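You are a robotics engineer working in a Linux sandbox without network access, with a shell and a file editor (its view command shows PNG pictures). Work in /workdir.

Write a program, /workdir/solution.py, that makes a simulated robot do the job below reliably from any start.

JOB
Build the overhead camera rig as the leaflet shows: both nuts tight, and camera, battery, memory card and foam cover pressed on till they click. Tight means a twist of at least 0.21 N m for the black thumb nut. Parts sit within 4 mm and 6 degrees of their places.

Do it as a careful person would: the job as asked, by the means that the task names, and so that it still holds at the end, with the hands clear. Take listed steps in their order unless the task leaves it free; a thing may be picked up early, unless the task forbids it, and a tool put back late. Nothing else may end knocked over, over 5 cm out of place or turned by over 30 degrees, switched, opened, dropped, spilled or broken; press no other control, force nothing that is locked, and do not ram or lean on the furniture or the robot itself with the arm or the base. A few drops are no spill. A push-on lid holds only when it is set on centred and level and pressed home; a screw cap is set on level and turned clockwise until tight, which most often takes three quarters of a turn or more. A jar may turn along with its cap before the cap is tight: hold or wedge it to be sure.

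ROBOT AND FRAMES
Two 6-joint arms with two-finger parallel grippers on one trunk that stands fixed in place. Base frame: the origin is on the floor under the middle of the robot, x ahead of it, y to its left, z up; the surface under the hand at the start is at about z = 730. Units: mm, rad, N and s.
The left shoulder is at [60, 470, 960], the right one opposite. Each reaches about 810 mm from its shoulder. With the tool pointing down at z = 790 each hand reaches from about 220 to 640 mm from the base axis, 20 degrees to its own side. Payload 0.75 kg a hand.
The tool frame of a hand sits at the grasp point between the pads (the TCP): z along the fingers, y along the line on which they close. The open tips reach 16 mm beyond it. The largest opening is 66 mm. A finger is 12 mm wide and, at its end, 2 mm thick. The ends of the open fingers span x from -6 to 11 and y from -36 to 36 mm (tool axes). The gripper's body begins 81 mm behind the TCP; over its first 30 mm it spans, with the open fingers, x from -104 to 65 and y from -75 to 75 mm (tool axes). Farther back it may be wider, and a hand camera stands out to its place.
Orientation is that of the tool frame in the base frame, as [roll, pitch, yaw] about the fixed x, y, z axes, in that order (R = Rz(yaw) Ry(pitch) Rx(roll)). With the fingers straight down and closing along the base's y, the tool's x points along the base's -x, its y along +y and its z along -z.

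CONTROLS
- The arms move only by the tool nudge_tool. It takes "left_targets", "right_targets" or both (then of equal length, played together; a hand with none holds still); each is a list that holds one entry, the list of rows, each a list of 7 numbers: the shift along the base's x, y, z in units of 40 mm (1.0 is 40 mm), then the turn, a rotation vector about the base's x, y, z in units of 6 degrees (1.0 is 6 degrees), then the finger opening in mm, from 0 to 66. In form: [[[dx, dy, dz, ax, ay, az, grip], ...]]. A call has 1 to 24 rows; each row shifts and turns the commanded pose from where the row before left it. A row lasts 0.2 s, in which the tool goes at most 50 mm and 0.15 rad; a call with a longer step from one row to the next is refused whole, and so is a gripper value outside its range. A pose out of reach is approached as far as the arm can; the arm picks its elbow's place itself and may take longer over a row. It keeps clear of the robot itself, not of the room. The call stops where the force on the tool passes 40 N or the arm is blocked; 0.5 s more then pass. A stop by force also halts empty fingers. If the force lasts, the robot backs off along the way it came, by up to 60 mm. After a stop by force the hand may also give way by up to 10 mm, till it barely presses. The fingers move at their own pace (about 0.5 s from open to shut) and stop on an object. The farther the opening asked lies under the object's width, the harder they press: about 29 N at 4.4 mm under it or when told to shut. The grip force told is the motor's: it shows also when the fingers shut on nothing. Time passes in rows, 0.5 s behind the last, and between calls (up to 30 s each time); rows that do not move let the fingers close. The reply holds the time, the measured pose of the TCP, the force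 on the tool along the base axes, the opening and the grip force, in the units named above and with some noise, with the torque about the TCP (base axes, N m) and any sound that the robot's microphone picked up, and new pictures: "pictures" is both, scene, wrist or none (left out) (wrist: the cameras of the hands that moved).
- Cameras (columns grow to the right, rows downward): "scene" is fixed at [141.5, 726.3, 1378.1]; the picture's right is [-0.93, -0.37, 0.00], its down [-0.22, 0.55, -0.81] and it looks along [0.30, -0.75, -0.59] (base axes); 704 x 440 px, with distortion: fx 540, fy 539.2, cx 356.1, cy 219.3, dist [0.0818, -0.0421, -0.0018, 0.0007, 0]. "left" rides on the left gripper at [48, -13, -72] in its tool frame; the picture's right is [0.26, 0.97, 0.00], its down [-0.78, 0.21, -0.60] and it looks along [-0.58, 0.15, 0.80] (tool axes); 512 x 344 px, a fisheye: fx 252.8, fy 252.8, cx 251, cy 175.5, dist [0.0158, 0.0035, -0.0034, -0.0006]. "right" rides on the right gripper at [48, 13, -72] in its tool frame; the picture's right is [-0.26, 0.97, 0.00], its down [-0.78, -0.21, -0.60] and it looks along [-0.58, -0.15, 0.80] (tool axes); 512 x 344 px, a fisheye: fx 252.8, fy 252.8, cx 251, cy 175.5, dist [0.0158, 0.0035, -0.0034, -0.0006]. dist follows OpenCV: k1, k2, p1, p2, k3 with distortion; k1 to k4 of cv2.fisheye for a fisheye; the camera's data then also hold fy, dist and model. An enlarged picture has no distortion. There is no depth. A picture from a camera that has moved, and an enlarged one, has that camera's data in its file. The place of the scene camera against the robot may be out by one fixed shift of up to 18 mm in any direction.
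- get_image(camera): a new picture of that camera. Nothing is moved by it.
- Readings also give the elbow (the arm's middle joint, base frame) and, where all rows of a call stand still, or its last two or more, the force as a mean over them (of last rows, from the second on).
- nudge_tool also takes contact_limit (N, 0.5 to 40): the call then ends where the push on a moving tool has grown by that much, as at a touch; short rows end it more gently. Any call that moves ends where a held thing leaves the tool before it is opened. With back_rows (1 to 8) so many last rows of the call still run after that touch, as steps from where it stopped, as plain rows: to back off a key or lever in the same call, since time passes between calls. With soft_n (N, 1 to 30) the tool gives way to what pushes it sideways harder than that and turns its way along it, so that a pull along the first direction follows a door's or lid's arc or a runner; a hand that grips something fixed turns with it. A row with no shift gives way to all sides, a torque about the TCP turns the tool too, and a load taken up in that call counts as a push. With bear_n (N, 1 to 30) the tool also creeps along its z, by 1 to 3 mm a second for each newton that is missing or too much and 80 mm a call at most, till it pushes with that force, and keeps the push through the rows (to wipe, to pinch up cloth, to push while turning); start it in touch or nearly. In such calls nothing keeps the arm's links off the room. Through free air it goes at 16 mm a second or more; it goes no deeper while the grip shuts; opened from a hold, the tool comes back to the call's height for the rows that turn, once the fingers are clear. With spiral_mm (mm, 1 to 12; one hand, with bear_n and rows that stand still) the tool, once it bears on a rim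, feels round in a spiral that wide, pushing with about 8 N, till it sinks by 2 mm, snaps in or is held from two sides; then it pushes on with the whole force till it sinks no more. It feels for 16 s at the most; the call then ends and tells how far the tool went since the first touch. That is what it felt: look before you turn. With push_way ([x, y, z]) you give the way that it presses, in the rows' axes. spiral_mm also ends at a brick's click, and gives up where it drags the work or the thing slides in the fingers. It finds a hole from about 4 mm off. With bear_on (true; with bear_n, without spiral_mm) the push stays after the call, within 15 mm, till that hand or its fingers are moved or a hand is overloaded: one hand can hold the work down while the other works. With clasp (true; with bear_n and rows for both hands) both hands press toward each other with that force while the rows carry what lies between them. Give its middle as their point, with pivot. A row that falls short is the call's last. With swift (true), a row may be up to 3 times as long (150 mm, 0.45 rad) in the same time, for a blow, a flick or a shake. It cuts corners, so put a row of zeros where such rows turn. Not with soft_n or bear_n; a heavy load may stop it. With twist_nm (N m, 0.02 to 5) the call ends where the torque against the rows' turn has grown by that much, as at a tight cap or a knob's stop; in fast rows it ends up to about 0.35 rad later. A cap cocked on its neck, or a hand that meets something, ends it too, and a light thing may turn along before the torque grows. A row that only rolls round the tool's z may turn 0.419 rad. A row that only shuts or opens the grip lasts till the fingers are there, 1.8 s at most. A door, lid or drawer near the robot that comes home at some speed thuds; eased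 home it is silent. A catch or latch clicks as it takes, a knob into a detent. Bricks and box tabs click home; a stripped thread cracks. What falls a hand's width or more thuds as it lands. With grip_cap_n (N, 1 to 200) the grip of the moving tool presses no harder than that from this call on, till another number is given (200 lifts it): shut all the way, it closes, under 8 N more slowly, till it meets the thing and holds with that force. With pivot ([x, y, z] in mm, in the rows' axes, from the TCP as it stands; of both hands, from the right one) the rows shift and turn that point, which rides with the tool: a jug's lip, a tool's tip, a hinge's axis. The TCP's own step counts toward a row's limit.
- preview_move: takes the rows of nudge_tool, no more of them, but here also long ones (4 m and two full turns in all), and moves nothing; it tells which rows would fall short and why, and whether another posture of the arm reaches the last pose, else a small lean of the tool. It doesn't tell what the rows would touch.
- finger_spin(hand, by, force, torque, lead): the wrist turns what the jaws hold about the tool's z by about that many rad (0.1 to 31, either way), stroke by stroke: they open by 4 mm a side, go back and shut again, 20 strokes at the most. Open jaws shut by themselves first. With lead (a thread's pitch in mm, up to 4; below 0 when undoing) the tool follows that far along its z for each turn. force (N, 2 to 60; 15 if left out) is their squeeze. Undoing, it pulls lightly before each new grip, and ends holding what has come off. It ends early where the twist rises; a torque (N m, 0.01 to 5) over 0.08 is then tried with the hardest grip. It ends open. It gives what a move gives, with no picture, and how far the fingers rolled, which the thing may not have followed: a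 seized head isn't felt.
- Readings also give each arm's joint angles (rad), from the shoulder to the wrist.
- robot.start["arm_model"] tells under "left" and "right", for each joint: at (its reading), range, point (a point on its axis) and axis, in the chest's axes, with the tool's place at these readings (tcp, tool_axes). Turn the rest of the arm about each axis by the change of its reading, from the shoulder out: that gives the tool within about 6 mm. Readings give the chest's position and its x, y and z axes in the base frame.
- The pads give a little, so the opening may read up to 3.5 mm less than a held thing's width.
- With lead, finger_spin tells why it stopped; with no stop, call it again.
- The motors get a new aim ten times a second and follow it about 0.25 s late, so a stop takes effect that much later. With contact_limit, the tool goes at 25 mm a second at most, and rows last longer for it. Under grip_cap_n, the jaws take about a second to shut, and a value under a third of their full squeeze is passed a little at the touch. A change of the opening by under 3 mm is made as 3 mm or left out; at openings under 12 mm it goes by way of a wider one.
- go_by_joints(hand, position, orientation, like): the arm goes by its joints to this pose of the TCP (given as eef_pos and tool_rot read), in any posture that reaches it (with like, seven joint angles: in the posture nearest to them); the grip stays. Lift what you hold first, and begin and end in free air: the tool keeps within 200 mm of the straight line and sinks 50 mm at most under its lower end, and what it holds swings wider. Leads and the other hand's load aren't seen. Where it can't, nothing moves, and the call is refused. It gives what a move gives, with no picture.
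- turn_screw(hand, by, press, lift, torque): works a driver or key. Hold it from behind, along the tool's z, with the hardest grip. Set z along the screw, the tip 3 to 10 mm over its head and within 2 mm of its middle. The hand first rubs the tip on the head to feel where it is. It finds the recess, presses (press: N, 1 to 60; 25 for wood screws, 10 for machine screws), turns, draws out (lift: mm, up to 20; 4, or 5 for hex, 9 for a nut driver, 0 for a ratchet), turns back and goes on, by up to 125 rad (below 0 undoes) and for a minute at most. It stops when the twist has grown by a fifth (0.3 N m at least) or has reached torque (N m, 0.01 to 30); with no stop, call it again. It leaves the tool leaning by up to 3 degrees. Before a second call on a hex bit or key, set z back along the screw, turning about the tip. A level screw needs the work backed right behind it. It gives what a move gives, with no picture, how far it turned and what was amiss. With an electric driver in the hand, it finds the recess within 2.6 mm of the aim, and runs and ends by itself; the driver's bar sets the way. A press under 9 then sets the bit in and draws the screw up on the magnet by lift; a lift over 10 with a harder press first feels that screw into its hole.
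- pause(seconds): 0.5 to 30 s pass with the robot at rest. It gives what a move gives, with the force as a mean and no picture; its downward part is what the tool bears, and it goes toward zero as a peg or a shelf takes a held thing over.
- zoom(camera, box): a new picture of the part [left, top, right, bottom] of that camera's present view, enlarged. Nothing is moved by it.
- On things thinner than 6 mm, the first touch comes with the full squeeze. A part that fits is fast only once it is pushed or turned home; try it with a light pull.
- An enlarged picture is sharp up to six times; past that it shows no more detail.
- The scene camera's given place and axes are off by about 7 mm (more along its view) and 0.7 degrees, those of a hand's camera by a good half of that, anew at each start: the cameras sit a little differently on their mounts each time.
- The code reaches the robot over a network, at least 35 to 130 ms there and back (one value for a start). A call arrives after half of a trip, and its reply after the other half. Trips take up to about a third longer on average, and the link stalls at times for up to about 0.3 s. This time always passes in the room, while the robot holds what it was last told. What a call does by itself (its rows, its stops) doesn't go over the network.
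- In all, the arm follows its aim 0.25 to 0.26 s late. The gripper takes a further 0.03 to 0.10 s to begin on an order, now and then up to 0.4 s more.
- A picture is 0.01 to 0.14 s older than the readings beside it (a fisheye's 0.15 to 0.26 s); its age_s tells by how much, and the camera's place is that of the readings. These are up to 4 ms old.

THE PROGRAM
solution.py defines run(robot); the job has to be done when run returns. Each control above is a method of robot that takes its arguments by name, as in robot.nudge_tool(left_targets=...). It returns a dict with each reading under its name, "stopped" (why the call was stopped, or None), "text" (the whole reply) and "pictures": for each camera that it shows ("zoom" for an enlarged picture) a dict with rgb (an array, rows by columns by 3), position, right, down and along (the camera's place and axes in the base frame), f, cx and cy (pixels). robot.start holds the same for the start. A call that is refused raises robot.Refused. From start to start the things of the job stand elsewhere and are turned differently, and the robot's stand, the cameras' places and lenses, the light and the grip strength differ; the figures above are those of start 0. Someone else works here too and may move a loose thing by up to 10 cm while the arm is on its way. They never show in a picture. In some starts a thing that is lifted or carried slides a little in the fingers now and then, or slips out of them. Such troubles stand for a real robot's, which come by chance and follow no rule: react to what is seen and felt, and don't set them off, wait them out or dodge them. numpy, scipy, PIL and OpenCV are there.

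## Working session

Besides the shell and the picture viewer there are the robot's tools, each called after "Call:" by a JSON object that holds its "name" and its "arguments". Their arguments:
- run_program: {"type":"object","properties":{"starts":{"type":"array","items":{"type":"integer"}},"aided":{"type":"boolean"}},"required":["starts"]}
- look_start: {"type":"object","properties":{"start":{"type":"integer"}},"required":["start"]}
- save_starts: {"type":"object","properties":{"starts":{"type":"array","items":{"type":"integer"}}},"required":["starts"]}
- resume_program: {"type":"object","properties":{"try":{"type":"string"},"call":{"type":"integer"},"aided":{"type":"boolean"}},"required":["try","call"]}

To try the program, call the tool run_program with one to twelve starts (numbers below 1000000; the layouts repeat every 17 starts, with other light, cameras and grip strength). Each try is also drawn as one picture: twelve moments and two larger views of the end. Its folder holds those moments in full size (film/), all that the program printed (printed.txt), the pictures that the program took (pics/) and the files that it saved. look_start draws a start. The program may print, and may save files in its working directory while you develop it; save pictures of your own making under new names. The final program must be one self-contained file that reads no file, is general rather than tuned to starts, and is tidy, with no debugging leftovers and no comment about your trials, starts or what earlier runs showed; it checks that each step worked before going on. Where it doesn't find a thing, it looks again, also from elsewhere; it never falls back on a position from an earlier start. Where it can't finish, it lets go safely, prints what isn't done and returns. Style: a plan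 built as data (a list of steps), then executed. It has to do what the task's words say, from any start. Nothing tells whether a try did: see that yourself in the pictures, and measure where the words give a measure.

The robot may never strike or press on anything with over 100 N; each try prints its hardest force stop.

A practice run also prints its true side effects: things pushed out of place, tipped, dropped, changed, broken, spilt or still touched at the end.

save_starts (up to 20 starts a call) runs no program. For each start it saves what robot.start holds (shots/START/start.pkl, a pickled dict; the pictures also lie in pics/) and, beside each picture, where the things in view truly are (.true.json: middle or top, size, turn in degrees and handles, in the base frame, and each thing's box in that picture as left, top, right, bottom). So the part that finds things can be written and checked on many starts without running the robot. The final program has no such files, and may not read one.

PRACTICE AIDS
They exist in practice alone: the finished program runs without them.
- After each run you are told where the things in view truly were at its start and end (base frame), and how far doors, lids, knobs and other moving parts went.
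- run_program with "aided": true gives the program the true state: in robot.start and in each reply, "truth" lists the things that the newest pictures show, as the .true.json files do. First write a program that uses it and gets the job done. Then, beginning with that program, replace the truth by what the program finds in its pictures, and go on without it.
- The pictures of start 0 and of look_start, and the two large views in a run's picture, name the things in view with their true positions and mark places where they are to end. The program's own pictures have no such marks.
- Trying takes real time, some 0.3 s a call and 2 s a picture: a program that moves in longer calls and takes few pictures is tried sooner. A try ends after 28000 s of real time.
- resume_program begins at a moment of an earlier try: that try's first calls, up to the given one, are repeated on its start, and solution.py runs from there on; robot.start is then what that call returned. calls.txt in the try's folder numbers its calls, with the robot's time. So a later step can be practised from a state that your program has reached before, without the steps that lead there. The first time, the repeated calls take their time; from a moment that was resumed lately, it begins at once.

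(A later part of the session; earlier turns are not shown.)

View /workdir/v/m1.png

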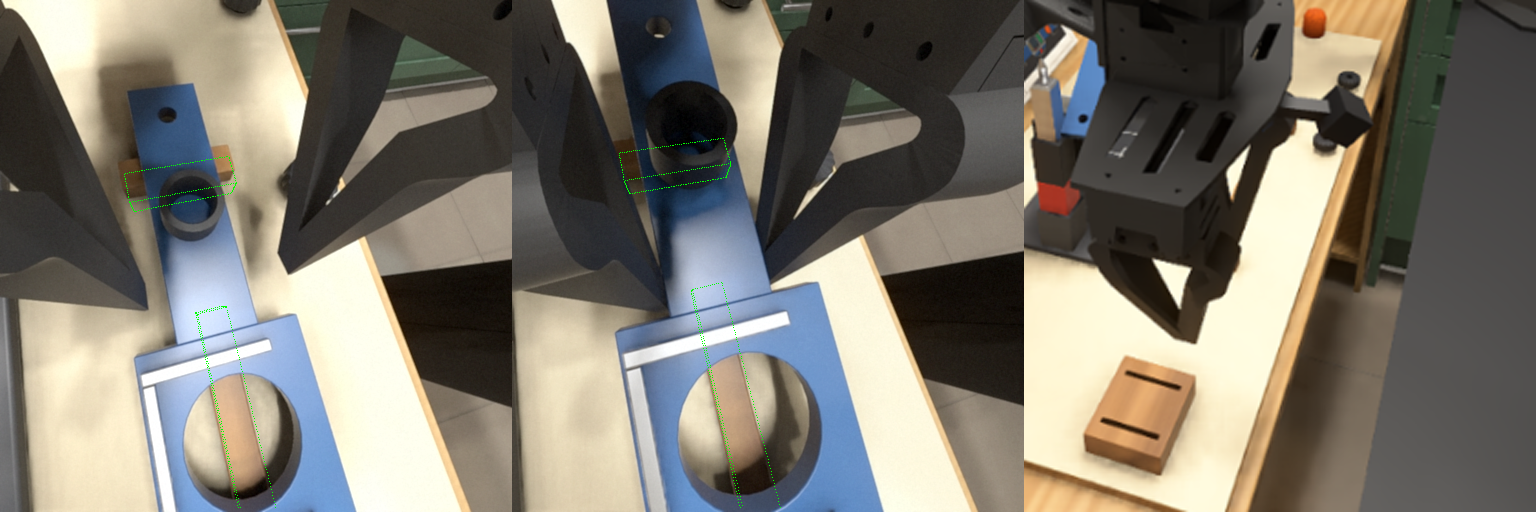

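```bash
cd /workdir && wc -l src/*.py && cat opt.json && cat build.py
```

```text
   85 src/a_geom.py
  121 src/b_mesh.py
  214 src/c_pic.py
  135 src/d_parts.py
  109 src/e_belief.py
  233 src/f_hand.py
   97 src/g_cell.py
   79 src/h_look.py
  158 src/i_route.py
  176 src/j_find.py
  175 src/k_plan.py
  126 src/m_skill.py
  267 src/n_fit.py
   23 src/y_steps.py
   19 src/z_run.py
 2017 total
{"until": 17}
"""./py build.py [extra files...]: solution.py = src/*.py + extras"""
import glob,sys
open('solution.py','w').write(''.join(open(f).read() for f in sorted(glob.glob('src/*.py')))+''.join('\n\n'+open(f).read() for f in sys.argv[1:]))
compile(open('solution.py').read(),'solution.py','exec')
```

```bash
cd /workdir && cat src/a_geom.py src/b_mesh.py src/c_pic.py
```

```text
import itertools
from collections import namedtuple

import cv2
import numpy as np
from scipy.spatial.transform import Rotation

cv2.setNumThreads(1)


# ---------------------------------------------------------------- poses (4 x 4 matrices, mm)

def pose(p=(0, 0, 0), R=None):
    p = np.asarray(p, float)
    T = np.tile(np.eye(4), p.shape[:-1] + (1, 1))
    T[..., :3, 3] = p
    if R is not None:
        T[..., :3, :3] = R
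    return T


def shift(x=0.0, y=0.0, z=0.0):
    return pose(np.stack(np.broadcast_arrays(x, y, z), -1))


def turn(axis, degrees):
    """A turn about the x, y or z axis, or an array of such turns."""
    i = 'xyz'.index(axis)
    j, k = (i + 1) % 3, (i + 2) % 3
    c, s = np.cos(np.radians(degrees)), np.sin(np.radians(degrees))
    T = np.zeros(np.shape(degrees) + (4, 4))
    T[..., i, i] = T[..., 3, 3] = 1
    T[..., j, j], T[..., j, k], T[..., k, j], T[..., k, k] = c, -s, s, c
    return T


def inv(T):
    return np.linalg.inv(T)


def carry(T, points):
    return np.asarray(points, float) @ T[:3, :3].T + T[:3, 3]


def rotation(vector):
    return cv2.Rodrigues(np.array(vector, float))[0]


def rotvec(R):
    return Rotation.from_matrix(R[:3, :3]).as_rotvec()


def moved(T, d):
    """T shifted by d[:3] and turned about its own origin by the rotation vector d[3:]."""
    return pose(T[:3, 3] + d[:3], rotation(d[3:]) @ T[:3, :3])


def gap(A, B):
    """The six numbers d for which moved(A, d) is B."""
    return np.r_[B[:3, 3] - A[:3, 3], rotvec(B[:3, :3] @ A[:3, :3].T)]


def yaw_of(T):
    return np.degrees(np.arctan2(T[1, 0] - T[0, 1], T[0, 0] + T[1, 1]))


def lean_of(T):
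    return np.degrees(np.arccos(np.clip(T[2, 2], -1, 1)))


def upright(T):
    return pose(T[:3, 3]) @ turn('z', yaw_of(T))


def norm(v, axis=None):
    return np.linalg.norm(v, axis=axis)


def unit(v):
    v = np.asarray(v, float)
    return v / (np.linalg.norm(v, axis=-1, keepdims=True) + 1e-12)


SAME = np.eye(4)
DOWN = turn('y', 180)


# ---------------------------------------------------------------- shapes

def rect(sx, sy, z, x=0.0, y=0.0):
    return np.array([(x + a * sx / 2, y + b * sy / 2, z) for a, b in ((1, 1), (-1, 1), (-1, -1), (1, -1))])


def circle(r, z, x=0.0, y=0.0, n=32):
    a = np.arange(n) * 2 * np.pi / n
    r = r * (1 + (np.pi / n) ** 2 / 3)
    return np.c_[x + r * np.cos(a), y + r * np.sin(a), np.full(n, float(z))]


def box(sx, sy, z0, z1, x=0.0, y=0.0):
    return [rect(0, 0, z0, x, y), rect(sx, sy, z0, x, y), rect(sx, sy, z1, x, y), rect(0, 0, z1, x, y)]


def stack(*levels, x=0.0, y=0.0):
    """Rectangles (sx, sy, z), listed from the bottom up the outside and then down the inside."""
    return [rect(sx, sy, z, x, y) for sx, sy, z in levels]


def lathe(*levels, x=0.0, y=0.0, n=32):
    """Circles (r, z), listed from the bottom up the outside and then down the inside."""
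    return [circle(r, z, x, y, n) for r, z in levels]


class Shape:
    """A body made of lofts (lists of rings): its triangles, and sample points on its edges.
    The true outline may stray from it by about rough mm."""

    def __init__(self, *lofts, spacing=1.0, rough=0.2):
        self.lofts, self.rough = [np.array(loft, float) for loft in lofts], rough
        triangles, edges = [], []
        for v in self.lofts:
            w = np.roll(v, -1, 1)
            normal = np.cross(w[1:] - v[:-1], v[1:] - w[:-1])
            normal = unit(normal)
            triangles += [np.stack(t, 2).reshape(-1, 3, 3) for t in ((v[:-1], w[:-1], w[1:]), (v[:-1], w[1:], v[1:]))]
            before = np.concatenate([normal[-1:] if np.allclose(v[0], v[-1]) else -normal[:1], normal])
            after = np.concatenate([normal, -normal[-1:]])
            last = len(v) - np.allclose(v[0], v[-1])
            edges.append(np.stack([v, w, before, after], 2)[:last].reshape(-1, 4, 3))
            edges.append(np.stack([v[:-1], v[1:], np.roll(normal, 1, 1), normal], 2).reshape(-1, 4, 3))
        t = np.concatenate(triangles)
        self.triangles = t[norm(np.cross(t[:, 1] - t[:, 0], t[:, 2] - t[:, 0]), 1) > 1e-6]
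        e = np.concatenate(edges)
        length, bend = norm(e[:, 1] - e[:, 0], 1), (e[:, 2] * e[:, 3]).sum(1)
        keep = (length > 0.3) & (bend < 0.9995)
        e, length, bend = e[keep], length[keep], bend[keep]
        count = np.ceil(length / spacing - 0.013).astype(int)
        k = np.repeat(np.arange(len(e)), count)
        along = (np.arange(len(k)) - np.repeat(np.cumsum(count) - count, count) + 0.5) / count[k]
        self.tangent = unit(e[k, 1] - e[k, 0])
        self.points = e[k, 0] + along[:, None] * (e[k, 1] - e[k, 0])
        self.sides = e[k, 2:]
        self.sharp = bend[k] < 0.88
        corners = self.triangles.reshape(-1, 3)
        self.low, self.high = corners.min(0), corners.max(0)
        self.centre = (self.low + self.high) / 2
        self.corners = np.array(list(itertools.product(*zip(self.low, self.high))))


def hidden(points, triangles, slack=0.6):
    """Which points lie behind any of the triangles, all in the camera's frame."""
    a, b, c = triangles[:, 0], triangles[:, 1], triangles[:, 2]
    planes = np.stack([np.cross(b, c), np.cross(c, a), np.cross(a, b)])
    volume = (planes[0] * a).sum(1)
    front = volume < -1e-6
    planes = (planes[:, front] / volume[front, None]).astype(np.float32)
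    nearer = (points - slack * unit(points)).astype(np.float32)
    u, v, w = (nearer @ p.T for p in planes)
    return ((np.minimum(np.minimum(u, v), w) > 1e-5) & (u + v + w > 1)).any(1)


# ---------------------------------------------------------------- blocks (convex bodies of 8 corners)

BLOCK_FACES = np.array([(0, 2, 1), (0, 3, 2), (4, 5, 6), (4, 6, 7)]
                       + [t for i, j in ((0, 1), (1, 2), (2, 3), (3, 0)) for t in ((i, j, j + 4), (i, j + 4, i + 4))])
BLOCK_EDGES = np.array([(1, -1, -1, 1, 1, -1, -1, 1), (1, 1, -1, -1, 1, 1, -1, -1), (-1, -1, -1, -1, 1, 1, 1, 1)], np.float32)
NO_BLOCKS = np.zeros((0, 8, 3))
FAR = 30.0


def block(sx, sy, z0, z1, x=0.0, y=0.0):
    return np.r_[rect(sx, sy, z0, x, y), rect(sx, sy, z1, x, y)]


def span(x0, x1, y0, y1, z0, z1):
    return block(x1 - x0, y1 - y0, z0, z1, (x0 + x1) / 2, (y0 + y1) / 2)


def spread_blocks(poses, blocks):
    """The blocks (b, 8, 3) at each of the poses (n, 4, 4), as (n, b, 8, 3)."""
    return blocks @ poses[:, None, :3, :3].swapaxes(-1, -2) + poses[:, None, None, :3, 3]


def clearance(moving, fixed):
    """For each set of moving blocks a lower bound, FAR at most, of its distance from the fixed ones."""
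    moving, fixed = moving.astype(np.float32), fixed.astype(np.float32)
    result = np.full(len(moving), FAR, np.float32)
    if not len(moving) or not len(fixed):
        return result
    low, high, bottom, top = moving.min(2), moving.max(2), fixed.min(1), fixed.max(1)
    apart = np.full(low.shape[:2] + (len(fixed),), -np.inf, np.float32)
    for c in range(3):
        apart = np.maximum(apart, np.maximum(low[:, :, None, c] - top[:, c], bottom[:, c] - high[:, :, None, c]))
    pairs = np.argwhere(apart < FAR)
    for first in range(0, len(pairs), 8000):
        i, j, k = pairs[first:first + 8000].T
        a, b = moving[i, j], fixed[k]
        edges = np.concatenate([BLOCK_EDGES @ a, BLOCK_EDGES @ b], 1)
        one, other = np.triu_indices(6, 1)
        axes = np.cross(edges[:, one], edges[:, other])
        axes /= np.sqrt((axes ** 2).sum(2, keepdims=True)) + 1e-3
        along = np.ascontiguousarray((np.concatenate([a, b], 1) @ axes.swapaxes(1, 2)).swapaxes(0, 1))
        pa, pb = along[:8], along[8:]
        parted = np.maximum(pa.min(0) - pb.max(0), pb.min(0) - pa.max(0)).max(1)
        np.minimum.at(result, i, np.maximum(parted, apart[i, j, k]))
    return result


# ---------------------------------------------------------------- fitting shapes to pictures

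FAINT_EDGE = 2.0
GAMMA = 2.2
DIRECTIONS = 8
# Ranges of hue and saturation (of 256) and of brightness (per cent of the picture's white).
COLOURS = {'blue': ((135, 175), (58, 300), (25, 200)), 'red': ((-14, 12), (90, 300), (12, 200)),
           'orange': ((5, 20), (180, 300), (20, 200)), 'yellow': ((23, 40), (180, 300), (25, 200)),
           'green': ((62, 122), (70, 300), (10, 200)), 'brown': ((10, 25), (85, 200), (20, 80)),
           'dark': ((-99, 300), (-99, 110), (-99, 60)), 'grey': ((-99, 300), (-99, 85), (-99, 75)),
           'pale': ((-99, 300), (-99, 150), (25, 200))}
NOISE = np.random.default_rng(0).standard_normal((1200, 6))

# A fitted pose, the share of its outline that lies on edges, the points of that outline, and what
# the picture alone says of the pose: the information matrix and the gradient of its likelihood.
Fit = namedtuple('Fit', 'T score points information pull', defaults=(0.0, (), None, None))


def clearness(step):
    return step ** 2 / (step ** 2 + FAINT_EDGE ** 2)


class Picture:
    """An undistorted picture. Poses here are in the camera's frame: x right, y down, z along."""

    def __init__(self, data):
        self.rgb = np.ascontiguousarray(data['rgb'])
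        self.f, self.middle = data['f'], np.array([data['cx'], data['cy']])
        self.size = np.array(self.rgb.shape[1::-1])
        self.tone = cv2.GaussianBlur(np.sqrt(self.rgb.astype(np.float32) + 12) * 16, (0, 0), 0.8)
        self.light = cv2.GaussianBlur((self.rgb / np.float32(255)) ** GAMMA, (0, 0), 0.7)
        self.screens = np.zeros((0, 3, 3))
        self.maps = None

    def project(self, points):
        return self.f * points[..., :2] / np.maximum(points[..., 2:], 1.0) + self.middle

    def rays(self, pixels):
        xy = (np.asarray(pixels, float) - self.middle) / self.f
        return np.concatenate([xy, np.ones_like(xy[..., :1])], -1)

    def inside(self, pixels, margin=3):
        return ((pixels > margin) & (pixels < self.size - 1 - margin)).all(-1)

    def sample(self, image, pixels):
        flat = pixels.reshape(len(pixels), -1, 2).astype(np.float32)
        values = cv2.remap(image, flat, None, cv2.INTER_LINEAR, borderMode=cv2.BORDER_REPLICATE)
        return values.reshape(pixels.shape[:-1] + image.shape[2:])

    def tint(self, colour):
        """How well each pixel has the colour, from 0 to 1. Pale things count only where they show edges."""
        hsv = cv2.cvtColor(cv2.GaussianBlur(self.rgb, (0, 0), 1), cv2.COLOR_RGB2HSV_FULL).astype(np.float32)
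        hsv[..., 0] = (hsv[..., 0] + 40) % 256 - 40
        hsv[..., 2] *= 100 / np.percentile(hsv[::4, ::4, 2], 93)
        low, high = np.float32(COLOURS[colour]).T
        tint = np.clip(0.5 + np.minimum(hsv - low, high - hsv) / np.float32((4, 30, 20)), 0, 1).min(2)
        if colour == 'pale':
            tint *= np.clip(cv2.morphologyEx(self.tone, cv2.MORPH_GRADIENT, np.ones((7, 7))).max(2) / 15 - 0.5, 0, 1)
        return tint

    def cover(self, solids, grow=0):
        """The pixels that convex bodies, given by their corners, cover."""
        mask = np.zeros(self.size[::-1], np.uint8)
        for corners in np.clip(self.project(solids[solids[..., 2].max(1) > 5]), -3e4, 3e4).round().astype(np.int32):
            cv2.fillConvexPoly(mask, cv2.convexHull(corners), 1)
        return cv2.dilate(mask, None, iterations=grow) > 0

    def outline(self, shape, T, most=500, screened=True):
        """Indices of the shape's edge points that show in the picture."""
        eye = inv(T)[:3, 3]
        facing = np.einsum('nij,nj->ni', shape.sides, unit(eye - shape.points))
        front = facing > 0
        edge = (front[:, 0] != front[:, 1]) | (shape.sharp & (facing.min(1) > 0.03))
        points = carry(T, shape.points)
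        k = np.flatnonzero(edge & (points[:, 2] > 15) & self.inside(self.project(points)))
        if len(k) > 2 * most:
            k = k[np.linspace(0, len(k) - 1, 2 * most).astype(int)]
        k = k[~hidden(points[k], carry(T, shape.triangles))]
        if screened and len(self.screens):
            k = k[~hidden(points[k], self.screens, 1.5)]
        return k[np.linspace(0, len(k) - 1, min(most, len(k))).astype(int)]

    def linearise(self, shape, T, k):
        """Pixels and normals of edge points, and how far they move across their edge as T moves."""
        P, along = carry(T, shape.points[k]), shape.tangent[k] @ T[:3, :3].T
        plane = np.cross(P, along)
        plane /= norm(plane[:, :2], 1)[:, None] + 1e-9
        pull = plane * (self.f / P[:, 2:])
        return self.project(P), plane[:, :2], np.c_[pull, np.cross(P - T[:3, 3], pull)]

    def profiles(self, pixels, normals, reach):
        """Across each edge, at whole pixels from -reach to reach: where an edge lies, and how clear it is."""
        steps = np.arange(-reach - 2, reach + 3)[None, :, None, None]
        aside = np.array([-2.0, 0, 2])[None, None, :, None]
        n = normals[:, None, None]
        light = self.sample(self.light, pixels[:, None, None] + steps * n + aside * n[..., ::-1] * (1, -1)).mean(2)
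        tone = np.sqrt(255 * light ** (1 / GAMMA) + 12) * 16
        g = norm(light[:, 2:] - light[:, :-2], 2)
        left, mid, right = g[:, :-2], g[:, 1:-1], g[:, 2:]
        offset = np.arange(-reach, reach + 1) + np.clip(
            (right - left) / (2 * np.maximum(2 * mid - left - right, 1e-9)), -0.5, 0.5)
        step = norm(tone[:, 3:-1] - tone[:, 1:-3], 2) / 2
        return offset, step * ((mid >= left) & (mid >= right))

    def edges_near(self, pixels, normals, reach):
        """For each point the offset of the likeliest edge within reach, and how clear it is (0 to 1)."""
        offset, step = self.profiles(pixels, normals, int(np.ceil(reach)))
        clear = clearness(step)
        best = np.argmax(clear * step ** 0.25 * np.exp(-(offset / reach) ** 2), 1)
        rows = np.arange(len(step))
        return offset[rows, best], clear[rows, best]

    def edge_maps(self):
        """At half size, for each direction: how near each pixel is to an edge of that direction."""
        if self.maps is None:
            small = cv2.resize(self.tone, None, fx=0.5, fy=0.5, interpolation=cv2.INTER_AREA)
            gx, gy = (cv2.Sobel(small, -1, *order, scale=1 / 8) for order in ((1, 0), (0, 1)))
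            xx, xy, yy = (cv2.transform(p, np.ones((1, 3))) for p in (gx * gx, gx * gy, gy * gy))
            total = xx + yy
            self.maps = []
            for a in np.arange(DIRECTIONS) * np.pi / DIRECTIONS:
                step = (round(np.sin(a)), round(np.cos(a)))
                ridge = (total >= np.roll(total, step, (0, 1))) & (total >= np.roll(total, (-step[0], -step[1]), (0, 1)))
                match = ((xx - yy) * np.float32(np.cos(2 * a)) + xy * np.float32(2 * np.sin(2 * a))) / (total + 2 * FAINT_EDGE ** 2)
                self.maps.append(cv2.GaussianBlur(cv2.dilate(np.maximum(match, 0) ** 2 * ridge, None), (0, 0), 0.8))
        return self.maps

    def slide(self, shape, T, reach, count=3):
        """The best few poses, with their scores, that T takes when its outline slides over the picture."""
        k = self.outline(shape, T, 130)
        if len(k) < 12:
            return []
        pixels, normals, _ = self.linearise(shape, T, k)
        way = np.round(np.arctan2(normals[:, 1], normals[:, 0]) / np.pi * DIRECTIONS).astype(int) % DIRECTIONS
        r, maps = int(reach / 2) + 1, self.edge_maps()
        height, width = maps[0].shape
        total = np.zeros((2 * r + 1, 2 * r + 1), np.float32)
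        for (u, v), i in zip(np.round(pixels / 2 - 0.25).astype(int), way):
            top, left = max(v - r, 0), max(u - r, 0)
            patch = maps[i][top:min(v + r + 1, height), left:min(u + r + 1, width)]
            total[top - v + r:top - v + r + patch.shape[0], left - u + r:left - u + r + patch.shape[1]] += patch
        far = np.hypot(*np.mgrid[-r:r + 1, -r:r + 1]) / r
        total = total / len(k) - 0.06 * far ** 2
        peaks = np.argwhere(total >= cv2.dilate(total, np.ones((5, 5), np.uint8)))
        peaks = peaks[np.argsort(-total[peaks[:, 0], peaks[:, 1]])[:count]]
        step = 2 * carry(T, shape.points[k])[:, 2].mean() / self.f
        found = []
        for v, u in peaks:
            found.append((total[v, u], shift((u - r) * step, (v - r) * step) @ T))
        return found

    def settle(self, shape, T, prior, spread, reach):
        """Improve T by random trials and then by least squares; spread is the covariance of the prior pose."""
        weight = np.linalg.inv(spread)
        k = self.outline(shape, T, 350)
        if len(k) < 12:
            return Fit(T)
        slack = max(1.0, shape.rough * self.f / carry(T, shape.points[k])[:, 2].mean() / 0.9)
        if reach > 3:
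            pixels, normals, J = self.linearise(shape, T, k[::2])
            clear = clearness(self.profiles(pixels, normals, int(reach))[1])
            place = np.arange(-int(reach), int(reach) + 1)
            fine = np.arange(-2 * int(reach) - 6, 2 * int(reach) + 7) / 2
            start, mean = gap(prior, T), np.zeros(6)
            cover = np.linalg.inv(weight + J.T @ J / len(J) / (reach / 3.5) ** 2)
            for blur in np.maximum((1.8, 1.4, 1.1, 0.9), 0.9 * slack):
                table = (clear[:, None, :] * np.exp(-0.5 * ((fine[:, None] - place) / blur) ** 2)).max(2)
                trials = mean + NOISE @ np.linalg.cholesky(cover).T
                trials[0] = mean
                index = np.clip(np.rint(2 * (trials @ J.T) - 2 * fine[0]), 0, len(fine) - 1).astype(np.intp)
                off = trials + start
                score = table.ravel()[index + np.arange(len(J)) * len(fine)].mean(1) - 0.004 * ((off @ weight) * off).sum(1)
                best = trials[np.argsort(-score)[:40]]
                mean, cover = best[:10].mean(0), 0.25 * cover + np.cov(best.T)
            T = moved(T, mean)
            k = self.outline(shape, T, 450)
            if len(k) < 12:
                return Fit(T)
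        for near, tight in slack * np.array([(3, 1.5), (2.5, 1.0), (2, 0.7), (2, 0.6), (2, 0.5)]):
            pixels, normals, J = self.linearise(shape, T, k)
            offset, clear = self.edges_near(pixels, normals, near)
            start, d = gap(prior, T), np.zeros(6)
            for _ in range(3):
                w = clear / (1 + ((offset - J @ d) / tight) ** 2) ** 2 * min(1.0, 120 / len(k)) / slack ** 2
                information = J.T @ (w[:, None] * J)
                d = np.linalg.solve(information + weight, J.T @ (w * offset) - weight @ start)
            T = moved(T, d)
        match = clear * np.exp(-0.5 * ((offset - J @ d) / 0.9 / slack) ** 2)
        return Fit(T, match.mean(), carry(T, shape.points[k]), information, J.T @ (w * (offset - J @ d)))

    def fit(self, shape, prior, spread, starts=None):
        """The pose of the shape near prior that fits the picture best."""
        k = self.outline(shape, prior, 60)
        if len(k) < 8:
            return Fit(prior)
        J = self.linearise(shape, prior, k)[2]
        reach = float(np.clip(3 * np.sqrt(np.percentile(((J @ spread) * J).sum(1), 80)), 4, 150))
        if starts is None:
            starts = [T for _, T in self.slide(shape, prior, reach)] if reach > 7 else [prior]
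        fits = [self.settle(shape, T, prior, spread, min(reach, 10)) for T in starts]
        weight = np.linalg.inv(spread)
        return max(fits, key=lambda fit: fit.score - 0.004 * gap(prior, fit.T) @ weight @ gap(prior, fit.T), default=Fit(prior))


def spread_of(T, mm, degrees, about=None):
    """Covariance of a pose T that may be off by so much along and about its own axes."""
    R = T[:3, :3]
    A = np.zeros((6, 6))
    A[:3, :3], A[3:, 3:] = R * mm, R * np.radians(degrees)
    if about is not None:
        A[:3, 3:] = np.cross(A[3:, 3:].T, T[:3, 3] - about).T
    return A @ A.T
```

```bash
cd /workdir && cat src/d_parts.py
```

```text
# ---------------------------------------------------------------- the kit
# Each part has its origin in the middle of its underside and stands as it does in the finished rig.

TILTS = np.arange(-180, 180, 7.5)
Grip = namedtuple('Grip', 'point across width cost', defaults=(0.0,))


class Kind:
    """A part's outline, the blocks that bound it, its colour, how it may be gripped, how many turns
    about its upright axis leave it alike, and the turns by which it may have tumbled."""

    def __init__(self, shape, blocks, colour, grips=(), turns=1, tumbles=(), props=0, squeeze=8):
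        self.shape, self.blocks, self.colour, self.squeeze = shape, np.array(blocks), colour, squeeze
        self.size = shape.high - shape.low
        self.rests = [shift(*-carry(T, shape.centre)[:2], props - carry(T, shape.corners)[:, 2].min()) @ T
                      for T in (SAME, *tumbles)]
        self.alike = turn('z', np.arange(turns) * 360 / turns)
        self.round = turns > 4
        self.stands = self.size[2] < 2.6 * self.size[:2].min()
        grasps = [(shift(*grip.point) @ turn('z', grip.across - 90 + flip) @ turn('y', -tilt) @ DOWN, grip.width, grip.cost)
                  for grip in grips for flip in ((0, 180) if turns == 1 else (0,)) for tilt in TILTS]
        self.grasps, self.widths, self.costs = (np.array([g[i] for g in grasps]) for i in range(3))


def mark(sx, sy, z, x=0.0, y=0.0):
    """The outline of a flat rectangle on a level face."""
    return stack((sx, sy, z + 0.02), (sx - 0.02, sy - 0.02, z + 0.02), x=x, y=y)


def ring(r, z, y=0.0, n=32):
    """The outline of a flat circle on a level face."""
    return lathe((r, z + 0.02), (r - 0.01, z + 0.02), y=y, n=n)


SIDES = (1, -1)
ON_FACE, ON_BACK, ON_SIDE, ON_FLANK, ON_HEAD = turn('y', 90), turn('y', -90), turn('x', 90), turn('x', -90), turn('x', 180)
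POST_Y, POST_LENGTH = 150, 190

BOARD = Kind(Shape(box(380, 780, -12, 0), spacing=5), [block(380, 780, -12, 0)], 'cream')

FOOT = Kind(
    Shape(box(122.7, 343.2, 0, 10),
          *[stack((36, 36, 10), (36, 36, 55), (21, 21, 55), (21, 21, 10), y=s * POST_Y) for s in SIDES],
          lathe((45.75, 10.01), (42.75, 10.01), n=48), box(30, 3, 10, 10.01), box(3, 30, 10, 10.01), spacing=1.5),
    [block(124, 344, 0, 10)] + [block(36, 36, 10, 55, y=s * POST_Y) for s in SIDES], 'dark',
    [Grip((0, POST_Y, 42), across, 36) for across in (0, 90, 180, 270)], turns=2)

POST = Kind(
    Shape(stack((0, 0, 0), (16, 16, 0), (20, 20, 3), (20, 20, 187), (16, 16, 190), (0, 0, 190)),
          lathe((3.8, 190), (3.8, 205), (1.05, 214), (0, 214), n=16)),
    [block(20, 20, 0, 190), block(8, 8, 190, 214)], 'pale',
    [Grip((0, 0, z), 90, 20, abs(z - 120) / 100) for z in (60, 90, 120, 145, 170)], turns=4, tumbles=[ON_SIDE])

SLEEVE = Kind(
    Shape(stack((30, 30, 0), (30, 30, 36), (21.4, 21.4, 36), (21.4, 21.4, 0), (30, 30, 0))),
    [block(30, 30, 0, 36)], 'red',
    [Grip((0, 0, z), 90, 30, cost) for z, cost in ((20, 0), (25, 0.2))], turns=4, tumbles=[ON_SIDE])

PANEL = Kind(
    Shape(stack((30, 30, 0), (30, 30, 50), (21.35, 21.35, 50), (21.35, 21.35, 0), (30, 30, 0)),
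          box(22.85, 58, 0, 50, x=26.4), *[box(8.9, 3.75, 0, 50, x=42.3, y=s * 27.1) for s in SIDES],
          *[box(4.05, 4, 0, 50, x=44.7, y=s * 23.25) for s in SIDES]),
    [block(30, 30, 0, 50), block(23, 58, 0, 50, x=26.4)] + [block(9, 7.5, 0, 50, x=42.3, y=s * 25.2) for s in SIDES], 'dark',
    [Grip((26, 0, z), 90, 58, 0.6) for z in (30, 38)] + [Grip((-3, 0, z), 90, 30, 0.3) for z in (30, 38)],
    tumbles=[ON_FACE, ON_BACK, ON_SIDE, ON_FLANK])

DIFFUSER = Kind(
    Shape(stack((0, 0, 0), (1.2, 40, 0), (4, 48, 4), (4, 48, 60), (1.2, 40, 64), (0, 0, 64))),
    [block(4, 48, 0, 64)], 'pale',
    [Grip((0, y, z), 0, 4, abs(y) / 30) for y in (-14, 0, 14) for z in (30, 45, 58)], turns=2, tumbles=[ON_FACE])

MIC_Y = -95
BRIDGE = Kind(
    Shape(box(71.8, 79.1, 0, 7.9), ring(23.6, 7.9), *[box(35.75, 128.4, 0, 7.9, y=s * 103.8) for s in SIDES],
          *[box(53.7, 4, 7.9, 11.5, x=7.65, y=s * 31.5) for s in SIDES], box(5, 59, 7.9, 11.5, x=32),
          lathe((13.5, 7.9), (13.5, 26), (10.4, 26), (10.4, 7.9), y=MIC_Y),
          *[ring(4.95, 7.9, s * POST_Y, 16) for s in SIDES]),
    [block(36, 336, 0, 8), block(72, 79, 0, 11), block(20, 20, 8, 26, y=MIC_Y)], 'blue',
    [Grip((0, y, 4), 0, 36, 0.5) for y in (-56, 56)]
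    + [Grip((0, MIC_Y, 22), across, 27, 1 + abs(across - 90) / 60) for across in range(30, 151, 15)], props=14)

NUT = Kind(
    Shape(lathe((4.27, 0), (13.1, 0), (14.5, 4.4), (14.5, 11.6), (13.3, 16), (4.27, 16), (4.27, 0)), rough=0.55),
    [block(27, 27, 0, 16)], 'dark',
    [Grip((0, 0, z), 90, 30, cost) for z, cost in ((14, 0), (17, 0.2), (20, 0.5))], turns=24, tumbles=[ON_SIDE])

LENS = Kind(
    Shape(box(55.1, 55.1, 46.4, 54.2), lathe((0, 0), (18.2, 0), (20.1, 3.7), (20.1, 46.4)), box(12, 15.5, 46.3, 54.2, x=-33.6),
          lathe((16.85, 54.2), (16.85, 59.7), (15.15, 62), (0, 62)), ring(11.95, 62), rough=0.35),
    [block(37, 37, 0, 46), block(56, 56, 46, 54), block(31, 31, 54, 62), block(12, 16, 46, 54, x=-34)], 'dark',
    [Grip((0, 0, z), 90, 56, cost) for z, cost in ((54, 0), (57, 0.2), (60, 0.5))]
    + [Grip((0, s * 19, z), 0, 56, 0.8) for s in SIDES for z in (54, 58)]
    + [Grip((0, 0, 24), across, 40, 1) for across in range(0, 180, 30)], tumbles=[ON_FACE, ON_SIDE, ON_FLANK, ON_HEAD])

CARD_Y, BATTERY_Y = 36, -28.2
CAMERA = Kind(
    Shape(box(55.7, 96, 0, 42), mark(31.8, 5.5, 42, y=CARD_Y), mark(37.85, 19.75, 42, y=BATTERY_Y),
          mark(44.4, 40.3, 42, y=7.2)),
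    [block(56, 96, 0, 42)], 'grey',
    [Grip((0, y, z), 0, 56, abs(y) / 30 + (z - 24) / 30) for y in (-16, 0, 16) for z in (24, 32)],
    tumbles=[ON_FACE, ON_BACK, ON_HEAD])

CARD = Kind(
    Shape(box(29.9, 3.8, 0, 38)), [block(30, 4, 0, 38)], 'yellow',
    [Grip((0, 0, z), 90, 4, cost) for z, cost in ((30, 0), (34, 0.2), (38, 0.5))], turns=2, tumbles=[ON_SIDE])

BATTERY = Kind(
    Shape(box(35.9, 17.9, 0, 42)), [block(36, 18, 0, 42)], 'green',
    [Grip((0, 0, z), 90, 18, cost) for z, cost in ((32, 0), (37, 0.2), (41, 0.5))], turns=2, tumbles=[ON_FACE, ON_SIDE])

MIC = Kind(
    Shape(lathe((0, 0), (7, 0), (9, 3), (9, 72.5), (7, 76), (0, 76))), [block(17, 17, 0, 76)], 'pale',
    [Grip((0, 0, z), 90, 18) for z in (48, 60)], turns=24, tumbles=[ON_SIDE])

QUARTER = [(np.sin(a), np.cos(a)) for a in np.radians(np.arange(0, 91, 18))]
FOAM = Kind(
    Shape(lathe((0, 0), *[(15.5 + s, 3.8 - 3.8 * c) for s, c in QUARTER],
                *[(10.9 + 5.6 * c, 28.5 + 6.2 * s) for s, c in QUARTER], (0, 34.7)), rough=0.4),
    [block(30, 30, 0, 35)], 'orange',
    [Grip((0, 0, z), 90, 33, cost) for z, cost in ((19, 0), (24, 0.2))], turns=24, tumbles=[ON_SIDE, ON_HEAD])

POST_RACK = Kind(Shape(box(60, 132, 0, 28)), [block(60, 132, 0, 28)], 'brown', turns=2)
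DIFFUSER_RACK = Kind(Shape(box(66, 84, 0, 24.5)), [block(66, 84, 0, 24.5)], 'brown', turns=2)
TRAY = Kind(Shape(box(56, 144, 0, 18)), [block(56, 144, 0, 18)], 'brown')

# The kit's racks, where they usually stand on the board, and what they hold.
RACKS = [('post rack', POST_RACK, shift(125, 290), [('post', POST, shift(0, s * 40, 5)) for s in SIDES]),
         ('diffuser rack', DIFFUSER_RACK, shift(-100, 325),
          [('diffuser', DIFFUSER, shift(0, s * 25, 4) @ turn('z', 90)) for s in SIDES]),
         ('tray', TRAY, shift(125, -290), [('microphone', MIC, shift(0, 50, 4)), ('memory card', CARD, shift(0, 0, 6)),
                                           ('battery', BATTERY, shift(0, -50, 8))])]
LOOSE = [('bridge', BRIDGE), ('foot', FOOT), ('camera', CAMERA), ('light panel', PANEL), ('light panel', PANEL),
         ('lens', LENS), ('sleeve', SLEEVE), ('sleeve', SLEEVE), ('foam cover', FOAM), ('nut', NUT), ('nut', NUT)]
```

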